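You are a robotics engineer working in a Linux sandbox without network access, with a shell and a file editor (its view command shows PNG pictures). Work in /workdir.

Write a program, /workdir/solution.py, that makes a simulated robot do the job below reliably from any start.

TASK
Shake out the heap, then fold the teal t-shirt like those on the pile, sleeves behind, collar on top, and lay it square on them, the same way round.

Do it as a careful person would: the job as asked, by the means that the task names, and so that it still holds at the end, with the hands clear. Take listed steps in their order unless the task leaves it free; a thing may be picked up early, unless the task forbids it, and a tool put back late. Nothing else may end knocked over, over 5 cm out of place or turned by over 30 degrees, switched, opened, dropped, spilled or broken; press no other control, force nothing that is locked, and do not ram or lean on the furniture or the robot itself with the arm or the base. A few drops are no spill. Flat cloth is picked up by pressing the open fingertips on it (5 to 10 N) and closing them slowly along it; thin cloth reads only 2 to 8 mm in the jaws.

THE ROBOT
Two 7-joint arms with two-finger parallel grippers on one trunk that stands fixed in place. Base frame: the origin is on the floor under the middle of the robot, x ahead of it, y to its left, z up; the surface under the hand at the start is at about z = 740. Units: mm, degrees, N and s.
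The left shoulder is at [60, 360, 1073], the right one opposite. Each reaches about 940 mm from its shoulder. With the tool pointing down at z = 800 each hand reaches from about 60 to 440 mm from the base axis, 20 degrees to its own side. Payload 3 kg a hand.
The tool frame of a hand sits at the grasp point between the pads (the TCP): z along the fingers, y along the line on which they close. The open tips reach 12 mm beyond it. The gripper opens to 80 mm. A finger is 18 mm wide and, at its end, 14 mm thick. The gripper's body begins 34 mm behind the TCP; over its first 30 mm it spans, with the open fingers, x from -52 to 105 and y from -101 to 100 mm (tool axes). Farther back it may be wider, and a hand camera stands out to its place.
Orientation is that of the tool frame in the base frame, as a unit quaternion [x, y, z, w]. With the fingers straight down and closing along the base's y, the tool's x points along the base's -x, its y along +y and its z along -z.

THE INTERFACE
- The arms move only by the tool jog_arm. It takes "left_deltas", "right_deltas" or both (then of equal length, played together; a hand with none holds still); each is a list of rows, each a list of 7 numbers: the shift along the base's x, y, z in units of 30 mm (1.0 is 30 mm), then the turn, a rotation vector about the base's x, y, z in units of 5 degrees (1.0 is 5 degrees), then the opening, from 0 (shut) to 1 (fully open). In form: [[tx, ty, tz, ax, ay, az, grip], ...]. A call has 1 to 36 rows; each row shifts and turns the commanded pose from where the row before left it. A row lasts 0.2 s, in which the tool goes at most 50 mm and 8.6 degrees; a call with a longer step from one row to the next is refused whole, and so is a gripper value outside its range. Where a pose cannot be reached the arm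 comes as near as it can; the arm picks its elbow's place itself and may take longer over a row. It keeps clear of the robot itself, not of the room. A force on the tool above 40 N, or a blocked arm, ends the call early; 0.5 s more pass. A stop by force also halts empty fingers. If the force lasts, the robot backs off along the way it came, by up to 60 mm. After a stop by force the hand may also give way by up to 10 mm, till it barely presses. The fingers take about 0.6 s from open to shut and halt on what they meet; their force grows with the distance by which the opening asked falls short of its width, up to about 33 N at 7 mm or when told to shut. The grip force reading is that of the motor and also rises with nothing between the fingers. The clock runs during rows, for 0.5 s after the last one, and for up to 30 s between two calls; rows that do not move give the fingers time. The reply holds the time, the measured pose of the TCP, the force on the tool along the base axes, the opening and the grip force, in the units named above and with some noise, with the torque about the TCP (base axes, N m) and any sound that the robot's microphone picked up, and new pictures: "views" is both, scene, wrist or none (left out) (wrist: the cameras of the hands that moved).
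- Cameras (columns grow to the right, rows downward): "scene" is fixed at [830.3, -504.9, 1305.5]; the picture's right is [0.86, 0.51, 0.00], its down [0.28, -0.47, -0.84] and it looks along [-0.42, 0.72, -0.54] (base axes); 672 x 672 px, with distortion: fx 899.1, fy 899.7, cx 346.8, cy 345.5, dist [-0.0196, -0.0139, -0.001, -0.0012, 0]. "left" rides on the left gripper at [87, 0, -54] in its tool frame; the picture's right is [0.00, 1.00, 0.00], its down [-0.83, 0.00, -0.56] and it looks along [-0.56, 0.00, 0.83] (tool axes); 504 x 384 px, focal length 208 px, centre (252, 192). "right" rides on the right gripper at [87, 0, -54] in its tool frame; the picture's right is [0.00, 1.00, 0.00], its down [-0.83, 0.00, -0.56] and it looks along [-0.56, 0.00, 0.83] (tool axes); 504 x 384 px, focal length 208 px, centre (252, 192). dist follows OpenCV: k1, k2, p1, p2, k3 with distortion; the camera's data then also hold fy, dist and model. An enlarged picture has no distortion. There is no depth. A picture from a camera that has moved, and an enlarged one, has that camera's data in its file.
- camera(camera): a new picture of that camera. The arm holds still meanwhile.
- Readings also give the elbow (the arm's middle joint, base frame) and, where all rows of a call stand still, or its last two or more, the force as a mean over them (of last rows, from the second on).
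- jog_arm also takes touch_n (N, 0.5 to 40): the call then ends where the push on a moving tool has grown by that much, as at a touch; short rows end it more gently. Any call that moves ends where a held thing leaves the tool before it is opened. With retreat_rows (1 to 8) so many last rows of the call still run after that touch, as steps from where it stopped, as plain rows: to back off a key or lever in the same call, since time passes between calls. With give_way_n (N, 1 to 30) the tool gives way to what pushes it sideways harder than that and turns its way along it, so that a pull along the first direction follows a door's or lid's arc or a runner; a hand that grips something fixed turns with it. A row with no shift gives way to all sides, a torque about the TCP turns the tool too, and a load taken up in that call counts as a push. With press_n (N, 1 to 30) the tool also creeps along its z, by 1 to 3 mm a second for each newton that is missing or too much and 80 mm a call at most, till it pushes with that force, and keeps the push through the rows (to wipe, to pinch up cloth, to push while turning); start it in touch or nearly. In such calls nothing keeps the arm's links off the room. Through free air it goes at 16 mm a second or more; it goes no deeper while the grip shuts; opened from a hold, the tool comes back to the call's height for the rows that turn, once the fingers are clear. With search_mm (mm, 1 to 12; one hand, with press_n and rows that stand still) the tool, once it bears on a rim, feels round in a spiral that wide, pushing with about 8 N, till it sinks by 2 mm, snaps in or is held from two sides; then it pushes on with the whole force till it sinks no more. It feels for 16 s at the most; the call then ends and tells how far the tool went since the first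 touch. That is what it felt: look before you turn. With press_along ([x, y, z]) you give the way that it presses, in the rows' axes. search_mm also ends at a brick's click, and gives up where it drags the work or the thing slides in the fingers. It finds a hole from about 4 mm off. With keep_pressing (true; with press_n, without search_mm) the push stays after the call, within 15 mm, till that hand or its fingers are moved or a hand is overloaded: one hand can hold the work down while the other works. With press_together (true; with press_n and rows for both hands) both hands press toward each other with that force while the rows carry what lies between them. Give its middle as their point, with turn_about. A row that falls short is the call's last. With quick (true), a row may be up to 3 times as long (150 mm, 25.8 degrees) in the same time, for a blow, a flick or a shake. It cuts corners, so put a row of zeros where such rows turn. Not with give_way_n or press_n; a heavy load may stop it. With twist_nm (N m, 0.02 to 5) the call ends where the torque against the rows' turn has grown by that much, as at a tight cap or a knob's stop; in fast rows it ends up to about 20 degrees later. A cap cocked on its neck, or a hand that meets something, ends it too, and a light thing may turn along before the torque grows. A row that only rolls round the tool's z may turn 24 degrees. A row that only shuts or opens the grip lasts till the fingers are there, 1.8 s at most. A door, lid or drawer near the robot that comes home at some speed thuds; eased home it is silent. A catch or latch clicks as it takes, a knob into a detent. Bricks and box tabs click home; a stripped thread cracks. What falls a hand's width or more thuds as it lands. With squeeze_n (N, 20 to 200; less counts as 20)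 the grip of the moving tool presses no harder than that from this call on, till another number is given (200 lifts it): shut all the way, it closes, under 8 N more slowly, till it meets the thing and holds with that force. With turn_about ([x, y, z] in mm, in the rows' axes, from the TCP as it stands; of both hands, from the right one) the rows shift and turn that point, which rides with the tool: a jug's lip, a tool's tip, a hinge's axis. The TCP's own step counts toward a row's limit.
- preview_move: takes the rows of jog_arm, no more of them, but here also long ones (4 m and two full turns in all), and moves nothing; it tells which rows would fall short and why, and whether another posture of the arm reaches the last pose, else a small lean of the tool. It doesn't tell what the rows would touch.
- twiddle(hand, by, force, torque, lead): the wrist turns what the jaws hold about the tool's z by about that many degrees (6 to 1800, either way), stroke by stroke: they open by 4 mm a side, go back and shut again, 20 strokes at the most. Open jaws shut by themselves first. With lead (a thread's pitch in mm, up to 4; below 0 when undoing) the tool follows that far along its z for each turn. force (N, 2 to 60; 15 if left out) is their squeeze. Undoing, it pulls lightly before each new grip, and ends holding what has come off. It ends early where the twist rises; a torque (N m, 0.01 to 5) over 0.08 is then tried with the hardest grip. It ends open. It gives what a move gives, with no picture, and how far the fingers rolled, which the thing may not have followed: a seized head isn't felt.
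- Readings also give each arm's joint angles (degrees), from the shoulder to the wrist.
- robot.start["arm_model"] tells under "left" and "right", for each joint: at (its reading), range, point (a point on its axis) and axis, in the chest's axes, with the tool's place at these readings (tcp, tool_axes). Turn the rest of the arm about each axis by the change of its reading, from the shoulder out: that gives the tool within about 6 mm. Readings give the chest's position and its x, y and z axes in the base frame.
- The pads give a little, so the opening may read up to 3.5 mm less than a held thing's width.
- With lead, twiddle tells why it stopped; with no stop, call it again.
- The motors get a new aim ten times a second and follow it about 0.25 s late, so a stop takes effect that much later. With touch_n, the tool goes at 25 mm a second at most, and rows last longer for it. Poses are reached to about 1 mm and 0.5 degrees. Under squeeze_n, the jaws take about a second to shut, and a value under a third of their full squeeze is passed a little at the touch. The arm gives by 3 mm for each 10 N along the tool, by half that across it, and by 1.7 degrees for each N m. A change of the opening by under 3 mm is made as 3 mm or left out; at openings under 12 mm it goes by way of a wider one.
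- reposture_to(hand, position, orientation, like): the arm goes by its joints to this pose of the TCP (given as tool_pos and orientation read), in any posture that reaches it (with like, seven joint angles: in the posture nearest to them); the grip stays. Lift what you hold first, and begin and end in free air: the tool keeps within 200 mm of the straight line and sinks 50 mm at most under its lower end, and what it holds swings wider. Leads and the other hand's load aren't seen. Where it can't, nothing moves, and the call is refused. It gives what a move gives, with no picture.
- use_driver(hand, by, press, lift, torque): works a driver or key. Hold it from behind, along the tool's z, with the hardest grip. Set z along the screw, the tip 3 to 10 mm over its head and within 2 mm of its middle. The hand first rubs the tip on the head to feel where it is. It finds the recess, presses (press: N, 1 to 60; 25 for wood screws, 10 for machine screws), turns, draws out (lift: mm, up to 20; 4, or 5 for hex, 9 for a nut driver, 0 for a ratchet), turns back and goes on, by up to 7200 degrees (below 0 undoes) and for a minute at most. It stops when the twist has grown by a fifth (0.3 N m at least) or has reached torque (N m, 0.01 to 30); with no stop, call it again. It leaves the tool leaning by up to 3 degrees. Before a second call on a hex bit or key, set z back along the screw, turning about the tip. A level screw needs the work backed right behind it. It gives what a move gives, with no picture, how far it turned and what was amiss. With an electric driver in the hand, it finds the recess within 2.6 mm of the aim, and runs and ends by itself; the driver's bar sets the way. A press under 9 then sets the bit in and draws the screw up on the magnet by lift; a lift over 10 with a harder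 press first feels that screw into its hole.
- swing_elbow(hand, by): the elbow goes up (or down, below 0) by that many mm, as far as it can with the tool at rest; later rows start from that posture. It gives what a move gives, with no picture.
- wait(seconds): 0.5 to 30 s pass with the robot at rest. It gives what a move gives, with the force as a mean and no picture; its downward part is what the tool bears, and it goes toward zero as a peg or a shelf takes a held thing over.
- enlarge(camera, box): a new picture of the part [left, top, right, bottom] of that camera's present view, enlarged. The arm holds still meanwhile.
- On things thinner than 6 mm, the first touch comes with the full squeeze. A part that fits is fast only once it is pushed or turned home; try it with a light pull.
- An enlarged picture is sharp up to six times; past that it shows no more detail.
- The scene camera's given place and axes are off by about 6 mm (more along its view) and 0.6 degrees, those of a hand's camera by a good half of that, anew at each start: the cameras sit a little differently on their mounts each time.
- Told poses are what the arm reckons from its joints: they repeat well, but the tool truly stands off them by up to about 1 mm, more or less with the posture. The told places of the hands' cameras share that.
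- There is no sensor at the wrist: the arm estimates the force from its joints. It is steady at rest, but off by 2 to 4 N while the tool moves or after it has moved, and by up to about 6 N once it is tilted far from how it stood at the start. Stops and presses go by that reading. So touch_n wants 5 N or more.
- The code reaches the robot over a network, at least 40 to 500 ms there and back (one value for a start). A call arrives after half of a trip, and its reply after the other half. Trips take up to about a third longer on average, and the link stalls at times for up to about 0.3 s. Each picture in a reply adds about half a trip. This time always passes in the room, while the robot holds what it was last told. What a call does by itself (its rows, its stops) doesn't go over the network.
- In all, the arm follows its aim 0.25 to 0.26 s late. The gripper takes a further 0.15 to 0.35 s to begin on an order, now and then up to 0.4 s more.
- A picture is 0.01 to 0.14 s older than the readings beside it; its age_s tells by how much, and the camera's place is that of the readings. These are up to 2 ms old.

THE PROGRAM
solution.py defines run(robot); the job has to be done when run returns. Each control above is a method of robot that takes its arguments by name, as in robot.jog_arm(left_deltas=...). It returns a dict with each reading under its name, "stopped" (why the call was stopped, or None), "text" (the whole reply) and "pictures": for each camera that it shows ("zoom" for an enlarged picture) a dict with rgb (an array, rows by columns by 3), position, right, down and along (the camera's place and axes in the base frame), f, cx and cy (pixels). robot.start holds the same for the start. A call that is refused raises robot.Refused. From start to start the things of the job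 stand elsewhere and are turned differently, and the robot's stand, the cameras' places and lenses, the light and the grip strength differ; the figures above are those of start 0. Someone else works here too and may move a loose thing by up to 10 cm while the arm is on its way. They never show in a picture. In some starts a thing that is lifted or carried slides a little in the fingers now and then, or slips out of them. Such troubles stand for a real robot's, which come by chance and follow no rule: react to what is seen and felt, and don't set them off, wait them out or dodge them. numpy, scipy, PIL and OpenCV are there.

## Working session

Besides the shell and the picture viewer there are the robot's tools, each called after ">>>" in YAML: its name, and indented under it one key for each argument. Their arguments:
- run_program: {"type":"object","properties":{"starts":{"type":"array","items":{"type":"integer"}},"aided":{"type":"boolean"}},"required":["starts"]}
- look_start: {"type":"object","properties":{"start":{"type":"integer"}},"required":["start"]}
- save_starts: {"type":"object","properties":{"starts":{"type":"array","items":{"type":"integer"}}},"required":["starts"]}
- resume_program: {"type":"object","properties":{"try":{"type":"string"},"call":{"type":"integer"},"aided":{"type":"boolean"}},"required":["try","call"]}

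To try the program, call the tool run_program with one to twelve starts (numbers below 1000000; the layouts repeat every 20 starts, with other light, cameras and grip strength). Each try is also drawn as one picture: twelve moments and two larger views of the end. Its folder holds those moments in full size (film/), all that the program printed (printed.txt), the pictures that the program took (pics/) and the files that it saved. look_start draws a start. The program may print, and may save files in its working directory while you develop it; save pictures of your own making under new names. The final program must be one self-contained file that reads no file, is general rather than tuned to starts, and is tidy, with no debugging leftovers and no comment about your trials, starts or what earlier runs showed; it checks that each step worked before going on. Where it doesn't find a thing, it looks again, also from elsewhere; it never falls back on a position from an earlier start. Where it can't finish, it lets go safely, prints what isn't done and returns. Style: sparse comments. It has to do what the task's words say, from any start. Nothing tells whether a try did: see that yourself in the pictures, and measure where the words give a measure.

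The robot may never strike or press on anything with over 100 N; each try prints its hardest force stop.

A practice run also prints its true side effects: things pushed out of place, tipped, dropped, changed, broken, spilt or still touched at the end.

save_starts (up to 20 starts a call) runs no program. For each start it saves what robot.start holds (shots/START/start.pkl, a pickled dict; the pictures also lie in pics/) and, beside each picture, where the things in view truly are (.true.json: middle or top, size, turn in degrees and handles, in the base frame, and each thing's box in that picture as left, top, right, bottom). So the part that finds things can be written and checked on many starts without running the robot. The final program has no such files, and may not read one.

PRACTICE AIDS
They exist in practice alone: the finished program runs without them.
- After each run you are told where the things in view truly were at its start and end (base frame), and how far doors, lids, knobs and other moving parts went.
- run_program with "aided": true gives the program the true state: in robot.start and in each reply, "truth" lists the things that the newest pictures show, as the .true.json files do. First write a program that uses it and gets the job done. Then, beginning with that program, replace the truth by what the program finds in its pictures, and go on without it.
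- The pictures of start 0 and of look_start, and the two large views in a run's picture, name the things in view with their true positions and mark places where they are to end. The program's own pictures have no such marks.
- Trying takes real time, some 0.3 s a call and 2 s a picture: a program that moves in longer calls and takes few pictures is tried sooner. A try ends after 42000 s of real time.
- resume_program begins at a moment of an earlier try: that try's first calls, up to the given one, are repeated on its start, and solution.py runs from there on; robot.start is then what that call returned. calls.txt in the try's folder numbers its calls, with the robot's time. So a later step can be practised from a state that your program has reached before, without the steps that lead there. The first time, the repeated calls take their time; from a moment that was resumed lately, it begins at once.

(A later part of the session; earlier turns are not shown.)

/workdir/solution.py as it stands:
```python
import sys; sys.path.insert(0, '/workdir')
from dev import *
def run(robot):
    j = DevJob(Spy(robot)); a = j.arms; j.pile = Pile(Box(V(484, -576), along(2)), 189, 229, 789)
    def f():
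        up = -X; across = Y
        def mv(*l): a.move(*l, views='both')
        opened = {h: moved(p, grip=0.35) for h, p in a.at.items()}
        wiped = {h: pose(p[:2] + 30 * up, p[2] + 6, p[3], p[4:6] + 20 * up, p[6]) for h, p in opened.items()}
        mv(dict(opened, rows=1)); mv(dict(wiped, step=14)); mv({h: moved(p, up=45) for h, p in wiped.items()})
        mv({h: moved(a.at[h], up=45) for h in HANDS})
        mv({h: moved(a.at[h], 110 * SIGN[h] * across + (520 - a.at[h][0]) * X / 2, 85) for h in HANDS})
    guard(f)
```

```bash
cd /workdir; cat core.py | sed -n 420,760p
```

```text
    def left_edge(self):
        return self.origin[1] + (abs(self.side[1]) * self.width + abs(self.up[1]) * self.length) / 2

    def route(self, target, direction):
        """Poses along an arc that leads close to this place and direction, and how far right of its middle to push the pile."""
        chord, first = target - self.origin, heading(self.up)
        turn = np.clip(wrap(direction - first, 0), *np.linalg.norm(chord) * V(-0.19, 0.19))
        square = wrap(first + turn / 2 + 90, heading(chord), 180)
        course = along(np.clip(heading(chord), square - 9, square + 9))
        chord = course * chord[1] / course[1]
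        poses = [Box(self.origin + t * chord - perp(chord) * np.radians(turn) * t * (1 - t) / 2, along(first + t * turn))
                 for t in np.linspace(0, 1, 9)]
        return poses, np.clip(210 * turn / np.linalg.norm(chord) - 14, -42, 28)

    def covers(self, xy, margin):
        return (np.abs(self.local(xy)) < V(self.width, self.length) / 2 + margin).all(-1)

    def is_clear(self, p):
        points = hull(p)
        return not (self.covers(points[:, :2], 12) & (points[:, 2] < self.top + 6)).any()

    def above(self, p):
        """The pose, raised as far as it takes to clear the pile."""
        while not self.is_clear(p):
            p = moved(p, up=3)
        return p


# ---------------------------------------------------------------- the job

LOOSE, HALF, STRIP, PACKET, STACKED, CHECKED, DONE = range(7)
STACKING_PLACE = V(465, -372)  # where both hands reach over the pile


class Job:
    def __init__(self, robot):
        self.robot, self.arms = robot, Arms(robot)
        self.pile, self.tried = None, []
        self.stage, self.up, self.side = LOOSE, X, 1
        self.failures = self.lays = self.poor_stacks = 0

    def picture(self):
        return self.robot.camera(camera='right')['pictures']['right']

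    def enlarged(self, picture, points, z):
        """An enlarged picture of these points, from the right hand's present view."""
        u, v = project(picture, points, z)
        box = np.clip([u.min() - 8, v.min() - 8, u.max() + 8, v.max() + 8], 0, picture['rgb'].shape[1::-1] * 2)
        try:
            return self.robot.enlarge(camera='right', box=[int(c) for c in box])['pictures']['zoom']
        except self.robot.Refused:
            return picture

    def view(self, z):
        picture = self.picture()
        view = View(self.enlarged(picture, View(picture, z).points, z), z)
        view.wide = picture
        return view

    def look(self, z):
        self.arms.home()
        for place in ((480, -450), (700, -250), None):
            try:
                view = self.view(z)
                if dist(view.centre, self.arms.at['right'][:2]) < 260 or place is None:
                    return view
                place = np.clip(view.centre, (440, -600), (700, -100))
            except Trouble:
                if place is None:
                    raise
            self.arms.move({'right': looking_down(place, 1220, 8)})

    def shows_front(self, view, collar, up):
        square = collar - 35 * up + 130 * np.array([X, -X, Y, -Y])
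        return neckline(self.enlarged(view.wide, square, view.z), view.z, collar, up) > 0.55

    # ------------------------------------------------------------ the pile

    def sight_pile(self, z, *first):
        """The points of the pile's top shirt, which is the teal one once it is stacked."""
        for place in (*first, (480, -500), (480, -150), (650, -650)):
            for _ in range(2):
                self.arms.move({'right': looking_down(place, 1160)})
                picture = self.picture()
                rgb = top_view(picture, z)
                points = GRID[largest(teal(rgb) & ON_TABLE) if self.stage >= STACKED else top_of_pile(rgb)]
                if len(points) < 15000:
                    break
                if dist(points.mean(0), place) < 35:
                    return points, picture
                place = points.mean(0)
        raise Trouble('the pile is not in sight')

    def find_pile(self):
        """Measures the top shirt of the pile; its height is the one at which two views agree."""
        guess = TABLE + 45
        middle = self.sight_pile(guess)[0].mean(0)
        cameras, middles = [], []
        for side in (-1, 1):
            self.arms.move({'right': looking_down(middle + side * 90 * Y, 1160)})
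            picture = self.picture()
            cameras.append(np.array(picture['position']))
            middles.append(GRID[top_of_pile(top_view(picture, guess))][:, 1].mean())
        a, b = cameras
        top = a[2] - (a[2] - guess) / (1 - (middles[1] - middles[0]) / (b - a)[1])
        if not TABLE < top < TABLE + 150:
            raise Trouble('the pile could not be measured')
        points, picture = self.sight_pile(top, middle)
        zoom = self.enlarged(picture, points + 0.3 * (points - points.mean(0)), top)
        box, width, length = rectangle(points, np.linalg.eigh(np.cov(points.T))[1][:, 1])
        up = max((box.up, -box.up), key=lambda up: neckline(zoom, top, box.origin + up * (length / 2 - 10), up))
        box, width, length = rectangle(points, up)
        self.pile = Pile(box, width + 10, length + 14, top + 8)  # its edges are rounded and its middle bulges

    def locate_pile(self):
        pile = self.pile
        points = self.sight_pile(pile.top + (12 if self.stage >= STACKED else -8), pile.origin)[0]
        box = rectangle(points, pile.up)[0]
        return Box(box.world(-pile.shift), box.up)

    def check_pile(self):
        """If someone has moved the pile, it belongs in its new place."""
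        pile, box = self.pile, self.locate_pile()
        if dist(box.origin, pile.origin) > 25:
            pile.home = Box(pile.home.origin + box.origin - pile.origin, pile.home.up)
        pile.place(box)

    def slide_pile(self, target, direction):
        """Pushes the pile's board by its long edge with both open fingertips."""
        arms, pile = self.arms, self.pile
        route, lever = pile.route(target, direction)
        way = np.sign(target[1] - pile.origin[1])

        def behind(box, gap, z, step):
            ahead = way * np.sign(box.side[1]) * box.side
            place = box.origin - ahead * (pile.width / 2 + 32 + gap) - lever * perp(ahead)
            return {'right': pose(place, z, heading(ahead) - 180 * way, 38 * ahead), 'step': step}

        arms.move(behind(pile, 38, 920, 45), behind(pile, 38, 790, 35), behind(pile, 38, TABLE + 19, 8))
        with suppress(Trouble):
            arms.move(*[behind(box, 0, TABLE + 19, 12) for box in route], touch_n=20)
        p = arms.at['right']
        pile.place(min(route, key=lambda box: dist(behind(box, 0, 0, 0)['right'][:2], p[:2])))
        back = moved(p, -25 * unit(p[4:6]), 8)
        arms.move({'right': back}, {'right': moved(back, up=200)})
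        pile.place(self.locate_pile())

    def make_room(self):
        """Slides the pile off the lane, far enough for a hand to take the sleeve there."""
        if self.pile.left_edge() > -440:
            self.check_pile()
        if self.pile.left_edge() > -440:
            self.slide_pile(V(470, self.pile.origin[1] - 455 - self.pile.left_edge()), heading(self.pile.up))

    # ------------------------------------------------------------ taking hold

    def grip_pose(self, hand, point, closings, opening=40):
        """A pose on the cloth that the hand reaches and that clears the pile, or None."""
        z = (self.pile.top if self.pile.covers(point, -10) else TABLE) + 15
        for closing in closings:
            own = heading(outward(hand, point)) - 30 * SIGN[hand]
            first = wrap(heading(closing) + 90, own, 180)
            for tilt in (0, 8, -8, 16, 24):
                for yaw in (first, first - 180 * np.sign(first - easy_yaw(hand, point))):
                    p = pose(point, z, yaw, -tilt * along(yaw), opening / 80)
                    if reaches(hand, p) and self.pile.is_clear(p):
                        return p
        return None

    def pinch(self, grips, view=None, slides=None, thickness=5):
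        """Presses the open fingertips on the cloth and closes them, sliding as they close."""
        arms = self.arms
        if any(p is None for p in grips.values()):
            raise Trouble('the cloth is out of reach')
        over = {h: moved(p, up=np.clip(arms.at[h][2] - p[2], 45, 125)) for h, p in grips.items()}
        reply = arms.move(over, views='wrist' if view else 'none')
        for h, p in grips.items() if view else ():
            disc = dist(GRID, p[:2]) < 45
            now = teal(top_view(reply['pictures'][h], view.z))[disc]
            if np.mean(now != view.mask[disc]) > 0.25 + thickness / 50:
                raise Trouble('the shirt is no longer where it was')
        arms.move({h: moved(p, up=thickness + 20) for h, p in grips.items()},
                  dict({h: moved(p, up=thickness) for h, p in grips.items()}, step=10))
        for _ in range(4):
            reply = arms.move(dict({h: arms.at[h] for h in grips}, rows=3 + thickness // 3), press_n=7)
            if all(reply[h + '_ft_force'][2] > 4 for h in grips):
                break
        bare = [h for h in grips if hull(arms.at[h])[:, 2].min() < TABLE + 1.2 and not arms.at[h][4:6].round(-1).any()]
        slides = slides or {h: 4 * along(p[3]) for h, p in grips.items()}
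        arms.move(dict({h: moved(arms.at[h], slides[h], 2.5 * (h in bare), 0) for h in grips}, rows=7),
                  **({} if bare else {'press_n': 7}))
        for h in grips:
            if not arms.holds(h):
                raise Trouble(f'the {h} hand caught no cloth')

    def graspable(self, points):
        inside = (points[:, 0] > NEAR_EDGE + 12) & (points[:, 1] < LEFT_EDGE - 12)
        return points[inside & (self.pile.covers(points, -25) | ~self.pile.covers(points, 40))]

    def tip_grip(self, hand, view, points, out):
        """A grip just inside the farthest of these points, and deeper inside after a miss."""
        points = self.graspable(points)
        while len(points) > 200:
            tip = points[np.argmax(points @ out)]
            middle = points[dist(points, tip) < 34 + 14 * min(self.failures, 3)].mean(0)
            p = self.grip_pose(hand, middle, (perp(out), out))
            if p is not None:
                return p
            points = points[points @ out < tip @ out - 12]
        return None

    def let_go(self, away, tilt=0):
        """Opens the hands, wipes the held edge flat, tilting the fingers that way, and rises."""
        opened = {h: moved(p, grip=0.35) for h, p in self.arms.at.items() if p[6] == 0}
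        wiped = {h: self.pile.above(pose(p[:2] + away, p[2] + 6, p[3], p[4:6] + tilt * unit(away), p[6]))
                 for h, p in opened.items()}
        self.arms.move(dict(opened, rows=1), dict(wiped, step=14), {h: moved(p, up=45) for h, p in wiped.items()})

    def rise(self, hands, by=110):
        """Goes up, and outward where the arm is folded tight."""
        legs = {}
        for h in hands:
            p = self.arms.at[h]
            out = outward(h, p[:2])
            legs[h] = moved(p, unit(out) * np.clip(400 - np.linalg.norm(out), 0, 90), by)
        self.arms.move(legs)

    # ------------------------------------------------------------ shaking out

    def lay(self, yaws, half, length, way, end, height):
        """Shakes the shirt out between both hands and draws it down onto the table, toward the way given."""
        arms = self.arms
        lane = min(LANE, LEFT_EDGE - 35 - half)
        self.lays, self.tried = self.lays + 1, []

        def both(x, z, lean, step=40):
            return dict({h: self.pile.above(pose((x, lane + SIGN[h] * half), z, yaws[h], (lean, 0), 0)) for h in HANDS}, step=step)

        top = TABLE + length
        arms.move({h: moved(arms.at[h], up=50) for h in HANDS}, both(540, top + 150, 10))
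        arms.shake(HANDS, 130)
        start, lean = (290, -15) if way > 0 else (770, 35)
        arms.move(both(start, top + 50, lean), {'rows': 3}, both(start + 38 * way, top + 10, lean),
                  both(end - 25 * way, height + 22, 11 * way), both(end, height, 12 * way, step=25))
        self.let_go(30 * way * X)
        self.rise(HANDS)

    def held_line(self):
        """The hands' turns once the line between them is square to the robot, and half its length."""
        span = self.arms.at['left'][:2] - self.arms.at['right'][:2]
        return {h: self.arms.at[h][3] + 90 - heading(span) for h in HANDS}, np.linalg.norm(span) / 2

    def hang(self, grip, view):
        """Lifts the shirt by one point and shakes it; returns its lowest point."""
        arms = self.arms
        high, watch = pose((520, -20), 1290, 0, (15, 0), 0), pose((520, -380), 915, 90, (0, 42))
        arms.move({'right': pose((520, -560), 1050, 45), 'left': moved(grip, 150 * Y, 260)}, {'left': moved(grip, up=200)})
        self.pinch({'left': grip}, view, thickness=14)
        self.rise(['left'], 200)
        arms.move({'left': high})
        arms.shake(['left'], 140)
        if self.pile.left_edge() > -440:
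            arms.move({'left': moved(high, 50 * Y)})
            self.make_room()
        picture = arms.move({'right': watch, 'left': high}, {'rows': 2}, views='wrist')['pictures']['right']
        points = teal_points(picture, 1, high[1])
        if points[:, 2].max() < 1020:
            raise Trouble('the shirt does not hang from the hand')
        low = points[np.argmin(points[:, 2])]
        return high[2] - low[2], low[0] - high[0]

    def shake_out(self, view, out):
        """Hangs the shirt from its tip in that direction, takes the lowest point with the other hand and spreads it."""
        arms = self.arms
        grip = self.tip_grip('left', view, view.points, out)
        if grip is None:
            return self.fetch(view)
        length, offset = self.hang(grip, view)
        x = np.clip(480 - offset, 440, 560)
        picture = arms.move({'left': pose((x, -140), TABLE + length + 15, 0, (10, 0), 0), 'right': pose((500, -380), 1000, 90)},
                            {'left': pose((x, 92), TABLE + max(length - 170, 130), grip=0),
                             'right': pose((500, -172), 1020, 90, (0, -22), 0.5), 'step': 35},
                            views='wrist')['pictures']['right']
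        view = View(picture, TABLE + 4)
        grip = self.tip_grip('right', view, view.points, -Y)
        self.pinch({'right': grip})
        self.lay({'left': 0, 'right': grip[3]}, min((length - 25) / 2, 240), 250, -1, 385, 785)
        self.lays, self.tried = 0, [arms.at[h][:2] for h in HANDS]

    def fetch(self, view):
        """The right hand brings the shirt to where both hands reach it."""
        self.pinch({'right': self.tip_grip('right', view, view.points, Y)}, view, thickness=14)
        self.rise(['right'], 350)
        self.put_down()

    def fresh_tip(self, view):
        """The way to the shirt's farthest tip, or to the one farthest from those tried last."""
        points = self.graspable(view.points)
        if len(points) < 500:
            points = view.points
        gaps = np.min([dist(points, old) for old in self.tried[-3:] or [view.centre]], 0)
        self.tried.append(points[np.argmax(gaps)])
        return unit(self.tried[-1] - view.centre)

    def sleeve_grips(self, view, shape):
        ends = [V(195 * s, 310) for s in (1, -1)]
        if not all(shape.is_bare(uv) for uv in ends):
            return None
        ends = sorted(map(shape.place, ends), key=lambda p: -p[1])
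        out = unit(ends[0] - ends[1])
        grips = {h: self.tip_grip(h, view, view.near(p, 75), SIGN[h] * out) for h, p in zip(HANDS, ends)}
        if any(p is None for p in grips.values()) or grips['left'][1] - grips['right'][1] < 220:
            return None
        return grips

    def hem_grips(self, view, shape):
        """Grips across the hem at its two corners, and the way from the hem into the shirt."""
        corners = [V(145 * s, 15) for s in (1, -1)]
        depths = [shape.depth(uv) for uv in corners]
        if depths[0] * depths[1] < 900 or not all(shape.is_bare(uv) for uv in corners):
            return None
        inward = unit(shape.place(V(0, 20)) - shape.place(V(0, 10)))
        if abs(inward[0]) < 0.75:
            return None
        across, grips = perp(inward) * np.sign(inward[0]), {}
        for h, corner in zip(HANDS, sorted(map(shape.place, corners), key=lambda p: -p[1])):
            side = view.edge(corner + 22 * inward, SIGN[h] * across)
            point = view.edge(side - 14 * SIGN[h] * across, -inward, 70) + 8 * inward
            grips[h] = self.grip_pose(h, point, [inward])
            if grips[h] is None or point[1] > LEFT_EDGE - 5:
                return None
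        return grips, inward

    def is_spread(self, view, shape):
        """Whether the shirt lies flat and straight in the lane, its collar away from where the pile has it."""
        slack = 1 + 0.25 * max(0, self.lays - 1)
        x, y = np.abs(shape.world((0, 220)) - (510, LANE))
        u = shape.local(view.points)[:, 0]
        return (shape.misfit < 0.06 * slack and shape.up[0] * self.pile.up[0] < 0 and abs(shape.up[1]) < 0.1 * slack
                and x < 35 * slack and y < 22 * slack and min(u.max(), -u.min()) > 160 + 25 / slack)
```

```bash
cd /workdir; cat core.py | sed -n 760,1013p; cat dev.py build.py
```

```text
                and x < 35 * slack and y < 22 * slack and min(u.max(), -u.min()) > 160 + 25 / slack)

    def spread(self, view):
        """One step toward a shirt that lies flat and face down; returns its shape once it does."""
        shape = view.fit_flat()
        if self.is_spread(view, shape):
            self.decided(view, shape, 'spread')  # DEV
            if not self.shows_front(view, shape.world((0, 430)), shape.up):
                return shape
            self.shake_out(view, -Y)  # with its right sleeve taken to the left, it comes down the other way up
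            return None
        if shape.misfit > 0.1:
            shape = view.fit_folded()
        hem = self.hem_grips(view, shape) if shape.misfit < 0.1 and self.lays < 5 and self.failures < 3 else None
        sleeves = self.sleeve_grips(view, shape) if shape.misfit < 0.12 and self.lays < 3 and self.failures < 3 else None
        self.decided(view, shape, hem, sleeves)  # DEV
        if hem:
            grips, inward = hem
            self.pinch(grips, view, {h: 12 * inward for h in HANDS})
            yaws, half = self.held_line()
            way = np.sign(self.pile.up[0])
            self.lay(yaws, min(half + 7, 146), 420, way, 710 if way > 0 else 345, 763)
        elif sleeves:
            self.pinch(sleeves, view, thickness=10)
            self.lay(*self.held_line(), 320, -1, 370, 775)
        else:
            self.shake_out(view, self.fresh_tip(view))
        return None

    # ------------------------------------------------------------ folding

    def carry_over(self, ends, heights):
        """Both hands swing what they hold over to the end poses."""
        legs = []
        for angle in np.linspace(0, np.pi, 11)[1:]:
            share = (1 - np.cos(angle)) / 2
            legs.append(dict({h: moved(self.arms.at[h] + share * (p - self.arms.at[h]), up=heights[h] * np.sin(angle))
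                              for h, p in ends.items()}, step=30))
        self.arms.move(*legs)

    def fold_side(self, view, shape, side):
        """Folds one side, with its sleeve, onto the back; the hem end comes out narrower, to lie hidden."""
        arms, half = self.arms, self.pile.width / 2
        out = side * shape.side
        own, other = HANDS if out[1] > 0 else HANDS[::-1]
        hem_hand, sleeve_hand = (own, other) if shape.up[0] < 0 else (other, own)
        corner = view.edge(view.edge(shape.world((side * 140, 10)), -shape.up) + 16 * shape.up, out) - 8 * out
        sleeve = shape.local(view.near(shape.world((side * 200, 320)), 90)) * (side, 1)
        room = (LEFT_EDGE - 8 - shape.world((0, 320))[1]) / max(out[1], 0.01)
        reach = min(sleeve[:, 0].max(initial=0) - 10, 215, room)
        if reach < 140:
            raise Trouble('the sleeve is not where it should be')
        cuff = shape.world((side * reach, np.percentile(sleeve[np.abs(sleeve[:, 0] - reach) < 3, 1], 65)))
        grips = {hem_hand: self.grip_pose(hem_hand, corner, [out, unit(out - 0.8 * shape.up)]),
                 sleeve_hand: self.grip_pose(sleeve_hand, cuff, [out, unit(out + 0.5 * shape.up), unit(out - 0.5 * shape.up)])}
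        if any(p is None for p in grips.values()):
            raise Trouble('the side of the shirt is out of reach')
        aside = pose((480, 200 * SIGN[other]), 870, grips[other][3], grip=0.5)
        arms.move({own: moved(grips[own], up=260), other: aside}, {other: moved(grips[other], up=62)})
        closings = {h: along(p[3] + 90) for h, p in grips.items()}
        self.pinch(grips, view, {h: -(18 if h == hem_hand else 14) * c * np.sign(c @ out) for h, c in closings.items()})
        ends, heights = {}, {}
        for h, u, line, short, z in ((hem_hand, side * shape.local(corner)[0], half - 8, 20, 768),
                                     (sleeve_hand, reach, half + (16 if self.stage == HALF else 2), 41, 774)):
            p = arms.at[h]
            ends[h] = pose(p[:2] + out * (2 * line - u + short - side * shape.local(p[:2])[0]), z, p[3], grip=0)
            heights[h] = 0.75 * (u - line - 14)
        self.carry_over(ends, heights)
        self.stage += 1
        self.let_go(-14 * out)
        arms.move({own: moved(arms.at[own], up=200)}, {other: aside})

    def fold_length(self, view, strip, length):
        """Folds the hem up to the back of the collar."""
        arms = self.arms
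        across = perp(strip.up) * np.sign(strip.up[0])
        grips = {}
        for h in HANDS:
            point = view.edge(strip.world((0, -length / 2)) + 71 * SIGN[h] * across, -strip.up) + 14 * strip.up
            grips[h] = pose(point, TABLE + 15, heading(across) - 90 - 90 * SIGN[h], -12 * SIGN[h] * across, 50 / 80)
        arms.move({h: moved(p, 70 * SIGN[h] * across + (540 - p[0]) * X / 4, 200) for h, p in grips.items()})
        self.pinch(grips, view, {h: 23 * strip.up for h in HANDS}, thickness=9)
        top = 2 * (self.pile.length + 2) - length
        ends = {h: pose(strip.world((0, length / 2 - top - 44)) + 71 * SIGN[h] * across, 784, p[3], 1.25 * p[4:6] - 8 * strip.up, 0)
                for h, p in grips.items()}
        self.carry_over(ends, {h: 150 for h in HANDS})
        self.stage = PACKET
        self.let_go(30 * strip.up, 20)
        arms.move({h: moved(arms.at[h], up=45) for h in HANDS},
                  {h: moved(arms.at[h], 110 * SIGN[h] * across + (520 - arms.at[h][0]) * X / 2, 130) for h in HANDS})

    # ------------------------------------------------------------ stacking

    def swing(self, pictures):
        """How far the lower end of the folded shirt hangs to the left of the hands' middle."""
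        left, right = (self.arms.at[h][:3] for h in HANDS)
        middle, across = (left + right) / 2, unit((left - right)[:2])
        sides = [SIGN[h] * np.percentile(SIGN[h] * (teal_points(pictures[h], 2, middle[2] - 168) - middle)[:, :2] @ across, 99.8)
                 for h in HANDS]
        self.swung(sides)  # DEV
        return np.mean(sides)

    def stack(self, view, packet, length):
        """Both hands lift the folded shirt by its fold and draw it down onto the pile, which turns it face up."""
        arms, pile = self.arms, self.pile
        bite = 0.0  # how much deeper than the mean the left hand holds the fold

        def both(middle, z, up, lean, half=72, grip=0.0, step=25, slants=(15, -11), trail=-90):
            """The hands lean apart for their wrists to clear each other; the shirt trails at that angle to up."""
            across = perp(up) * np.sign(up[0])
            ahead, above = bite * along(trail)
            return dict({h: pose(middle + SIGN[h] * (half * across + ahead * up), z + SIGN[h] * above,
                                 heading(across) - 90 - 90 * SIGN[h], lean * up - slant * across, grip)
                         for h, slant in zip(HANDS, slants)}, step=step)

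        def over(v, height, lean, step, trail, grip=0.0):
            return both(pile.world((0, v - pile.length / 2)), pile.top + height, pile.up, lean, grip=grip, step=step, trail=trail)

        up, beside_pile = packet.up, (17, 2)
        fold = packet.world((0, -length / 2))
        fold = np.mean([view.edge(fold + u * packet.side, -up) for u in (-70, 70)], 0) + 8 * up
        grips = both(fold, TABLE + 19, up, 8, 70, 52 / 80, slants=beside_pile)
        arms.move(both(fold, TABLE + 240, up, 12, 130, 0.75, 45, beside_pile))
        self.pinch({h: grips[h] for h in HANDS}, view, {h: 24 * up for h in HANDS}, thickness=14)
        arms.move(both(fold + 48 * up, 820, up, 12, step=20, slants=beside_pile), both(fold + 100 * up, 940, up, 0))
        for _ in range(2):
            reply = arms.move(both(fold + 100 * up, 1030, up, 0), {'rows': 4}, views='wrist')
            swing = self.swing(reply['pictures'])
            bite = np.clip(bite + 0.5 * swing, -14, 14)
            if abs(swing) < 5:
                break
        arms.move(over(pile.length + 50, 255, 15, 30, -90), {'rows': 5})
        arms.move(over(pile.length + 50, 185, 15, 25, -90), over(pile.length - 40, 165, 15, 18, -75))
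        arms.move(over(95, 95, 8, 18, -35), over(37, 34, 0, 14, 0))
        self.stage = STACKED
        arms.move(dict(over(37, 34, 0, 14, 0, 0.6), rows=2), over(11, 42, 0, 10, 0, 0.6), over(11, 144, 0, 45, 0, 0.6))
        arms.move({'left': moved(arms.at['left'], 250 * Y + 80 * X, 80)})

    def is_neat(self):
        """Whether the shirt has the size of the pile, lies square on it and shows its collar at the right end."""
        pile = self.pile
        self.arms.home()
        self.arms.move({'right': looking_down(pile.origin, 1170)})
        view = self.view(pile.top + 12)
        box, width, length = rectangle(view.points, pile.up)
        pile.shift = pile.local(box.origin)
        size = V(pile.width, pile.length)
        edges = np.percentile(pile.local(view.points), [0.1, 99.9], 0) - np.outer([-0.5, 0.5], size)
        sticking_out = np.percentile(np.abs(box.local(view.points)[:, 0]), 99.9) - width / 2
        self.decided(view, 'off %.0f %.0f turn %.0f' % (*pile.shift, wrap(heading(box.up) - heading(pile.up), 0)), width, length, 'edges %.0f %.0f %.0f %.0f stick %.0f' % (*edges.ravel(), sticking_out))  # DEV
        return (np.abs(V(width, length) - size).max() < 21 and np.abs(edges).max() < 21 and sticking_out < 12
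                and self.shows_front(view, box.world((0, length / 2 - 10)), box.up))

    # ------------------------------------------------------------ the order of work

    def return_pile(self):
        pile = self.pile
        for _ in range(3):
            if abs(pile.origin[1] - pile.home.origin[1]) > 18:
                self.slide_pile(pile.home.origin, heading(pile.home.up))
        if dist(pile.origin, pile.home.origin) > 45:
            raise Trouble('the pile is not back in its place')

    def finish(self):
        """A poor stack is folded anew, twice at the most; then the pile goes back to its place."""
        if self.stage == STACKED and not self.is_neat():
            self.poor_stacks += 1
            if self.poor_stacks < 3:
                self.stage, self.pile.shift = LOOSE, V(0, 0)
                raise Trouble('the shirt does not lie neatly on the pile')
        self.stage = CHECKED
        self.return_pile()
        self.stage = DONE

    def step(self):
        """Looks at the shirt and takes it one stage on; a fold that went wrong is shaken out again."""
        pile = self.pile
        if self.stage >= STACKED:
            return self.finish()
        view = self.look(TABLE + (4, 6, 8, 20)[self.stage])
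        if self.stage == HALF:
            middle = view.centre - 38 * self.side * perp(self.up)
            shape = view.refine(*middle, heading(self.up), 90 + 90 * self.side, -pile.width / 2)
            self.decided(view, shape)  # DEV
            if shape.misfit < 0.09 and abs(shape.depth(V(self.side * pile.width / 2, 220))) < 22:
                return self.fold_side(view, shape, -self.side)
        elif self.stage in (STRIP, PACKET):
            box, width, length = rectangle(view.points, self.up)
            self.decided(view, width, length)  # DEV
            if self.stage == STRIP and abs(width - pile.width) < 25 and abs(length - COLLAR[1]) < 35:
                return self.fold_length(view, box, length)
            if self.stage == PACKET and abs(width - pile.width) < 25 and abs(length - pile.length) < 30:
                self.check_pile()
                if pile.origin[1] < STACKING_PLACE[1] - 18:
                    return self.slide_pile(STACKING_PLACE, wrap(8, heading(pile.up), 180))
                return self.stack(view, box, length)
        self.stage = LOOSE
        shape = self.spread(view)
        if shape is not None:
            self.up, self.side = shape.up, int(np.sign(shape.side[1]))
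            self.fold_side(view, shape, self.side)

    def put_down(self):
        """Lays whatever hangs from the hands in the lane, and takes the open hands up."""
        arms = self.arms
        holding = {h: arms.at[h] for h in HANDS if arms.holds(h)}
        if holding and min(p[2] for p in holding.values()) > TABLE + 130:
            middle = np.mean([p[:2] for p in holding.values()], 0)
            with suppress(Trouble):
                arms.move({h: moved(p, V(600, LANE) - middle, max(0, 1100 - p[2])) for h, p in holding.items()},
                          {h: self.pile.above(moved(p, V(440, LANE) - middle, TABLE + 100 - p[2])) for h, p in holding.items()})
        with suppress(Trouble):
            arms.move(dict({h: moved(p, grip=max(p[6], 0.5)) for h, p in arms.at.items()}, rows=1))
        for h in sorted(HANDS, key=lambda h: -arms.at[h][2]):
            if arms.at[h][2] < TABLE + 200:
                with suppress(Trouble):
                    self.rise([h], 130)

    def attempt(self, action):
        """Carries out the action; if it goes wrong, the hands let go and rise."""
        try:
            action()
            self.failures = 0
        except (Trouble, ValueError, IndexError) as trouble:
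            print(f'Letting go to look again: {trouble}.')
            self.report(trouble)  # DEV
            self.put_down()
            self.failures += 1

    def work(self):
        for _ in range(48):
            self.attempt(self.step if self.pile else self.find_pile)
            if self.stage == DONE or self.failures == 8:
                break
            if self.failures == 4 and self.stage < CHECKED:
                self.stage = LOOSE
        if self.pile and self.stage < CHECKED:
            self.attempt(self.return_pile)
        self.arms.home()

    def outcome(self):
        if self.stage < STACKED:
            return 'Not done: the shirt is not folded and on the pile.'
        if self.stage == STACKED or self.poor_stacks == 3:
            return 'Not done: the shirt lies on the pile, but not neatly.'
        if self.stage == CHECKED:
            return 'Not done: the shirt lies folded on the pile, but the pile is not back in its place.'
        return 'The shirt lies folded on the pile.'


def run(robot):
    job = Job(robot)
    job.work()
    print(job.outcome())
import os, sys, time, pickle, traceback
import numpy as np, cv2
import core
from core import *
LOG = open('log.txt', 'w')
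def log(*a): print(*a, file=LOG, flush=True)
START = int(os.getcwd().split('start')[-1]) if 'start' in os.getcwd() else 0
SPY_STACK = False
class Spy:
    def __init__(s, r): s.r = r; s.start = r.start; s.Refused = r.Refused; s.n = 0; s.truth = {}
    def __getattr__(s, name):
        def call(**k):
            t0 = time.time(); r = getattr(s.r, name)(**k); s.n += 1
            who = [f.name for f in traceback.extract_stack()[:-1] if f.filename.endswith('core.py') and f.name not in ('move', 'work', 'run', 'step')][-2:]
            out = f"{s.n} {'.'.join(who)} {name[:4]}"
            if 'left_tool_pos' in r and name not in ('camera', 'enlarge'):
                out += f" t={r['time']:.0f}({time.time()-t0:.0f})"
                for h in HANDS:
                    q = r[h + '_joint angles']
                    out += f" |%.0f %.0f %.0f" % tuple(r[h+'_tool_pos']) + " F%.0f" % np.linalg.norm(r[h+'_ft_force']) + f" w{r[h+'_grip_width']:.1f} q{q[2]:.0f},{q[3]:.0f}"
                if r['stopped']: out += ' STOPPED ' + str(r['stopped'])
                out += ' '.join(' ' + l for l in r['text'].split('\n') if not any(l.startswith(k) for k in ('time', 'left_', 'right_', 'chest', 'truth')) and 'joints allow' not in l)[:160]
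            for t in r.get('truth') or []:
                s.truth[t['name']] = t
                if t['name'] == 'teal t-shirt' and name == 'camera': out += ' T ' + ' '.join('(%d %d %d)' % tuple(c) for c in t['own_corners'] + [t['neck']]) + f" {t['lies_open']} top {t['top_z']}"
            log(out)
            if name == 'jog_arm' and who and who[-1] in ('stack',) and 'truth' in r and SPY_STACK: s.camera(camera='right')
            return r
        return call
def legacy(picture, z):
    return top_view(picture, z)[:, 100:, ::-1].copy()
class DevJob(core.Job):
    k = 0
    def decided(s, view, *a):
        im = legacy(view.wide, view.z); z = legacy(view.picture, view.z); ok = cv2.erode((z.max(2) > 0).astype(np.uint8), np.ones((5, 5))) > 0; im[ok] = z[ok]
        cv2.imwrite(f'top{s.k:02d}.png', im)
        txt = []
        for x in a:
            if isinstance(x, Shape):
                txt.append('fit %.3f o=%d,%d up=%d fold %d %d' % (x.misfit, *x.origin, heading(x.up), heading(x.normal), x.offset))
                pickle.dump((x.origin, x.up, x.normal, x.offset, x.misfit), open(f'top{s.k:02d}.pkl', 'wb'))
            elif isinstance(x, (float, np.floating)): txt.append('%.1f' % x)
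            elif isinstance(x, str): txt.append(x)
            else: txt.append(str(bool(x)))
        log(f'== top{s.k:02d} area {len(view.points)//1000}', *txt); s.k += 1
    def shows_front(s, *a):
        r = super().shows_front(*a); log('== front', r); return r
    def hang(s, *a):
        r = super().hang(*a); log('== hang', np.round(r)); return r
    def find_pile(s):
        super().find_pile(); p = s.pile; t = s.robot.truth.get('folded orange t-shirt')
        log('== pile %.1f %.1f dir %.1f size %.1f %.1f top %.1f' % (*p.origin, heading(p.up), p.width, p.length, p.top), t and (t['centre'], t['yaw'] + 90))
    def slide_pile(s, *a):
        super().slide_pile(*a); p = s.pile; T = s.robot.truth
        log('== slid to %.0f %.0f dir %.0f (aim %.0f %.0f %.0f)' % (*p.origin, heading(p.up), *a[0], a[1]), [(t['centre'], t['yaw'] + 90) for n, t in T.items() if 'orange' in n])
    def swung(s, sides):
        T = s.robot.truth.get('teal t-shirt'); m = (s.arms.at['left'][:3] + s.arms.at['right'][:3]) / 2
        log('== swing %.1f sides %.0f %.0f w %.1f %.1f' % (np.mean(sides), *sides, *[s.arms.reply[h + '_grip_width'] for h in HANDS]), T and np.round(T['neck'] - m))
    def report(s, t): log('== TROUBLE', t if isinstance(t, Trouble) else traceback.format_exc())
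    limit = 99
    def step(s):
        s.limit -= 1
        if s.limit < 0: raise SystemExit
        return super().step()
def guard(f):
    try: f()
    except SystemExit: log('== limit')
    except Exception: log('== ' + traceback.format_exc())
s = ''.join(l for l in open('core.py') if '# DEV' not in l)
open('solution.py', 'w').write(s)
```

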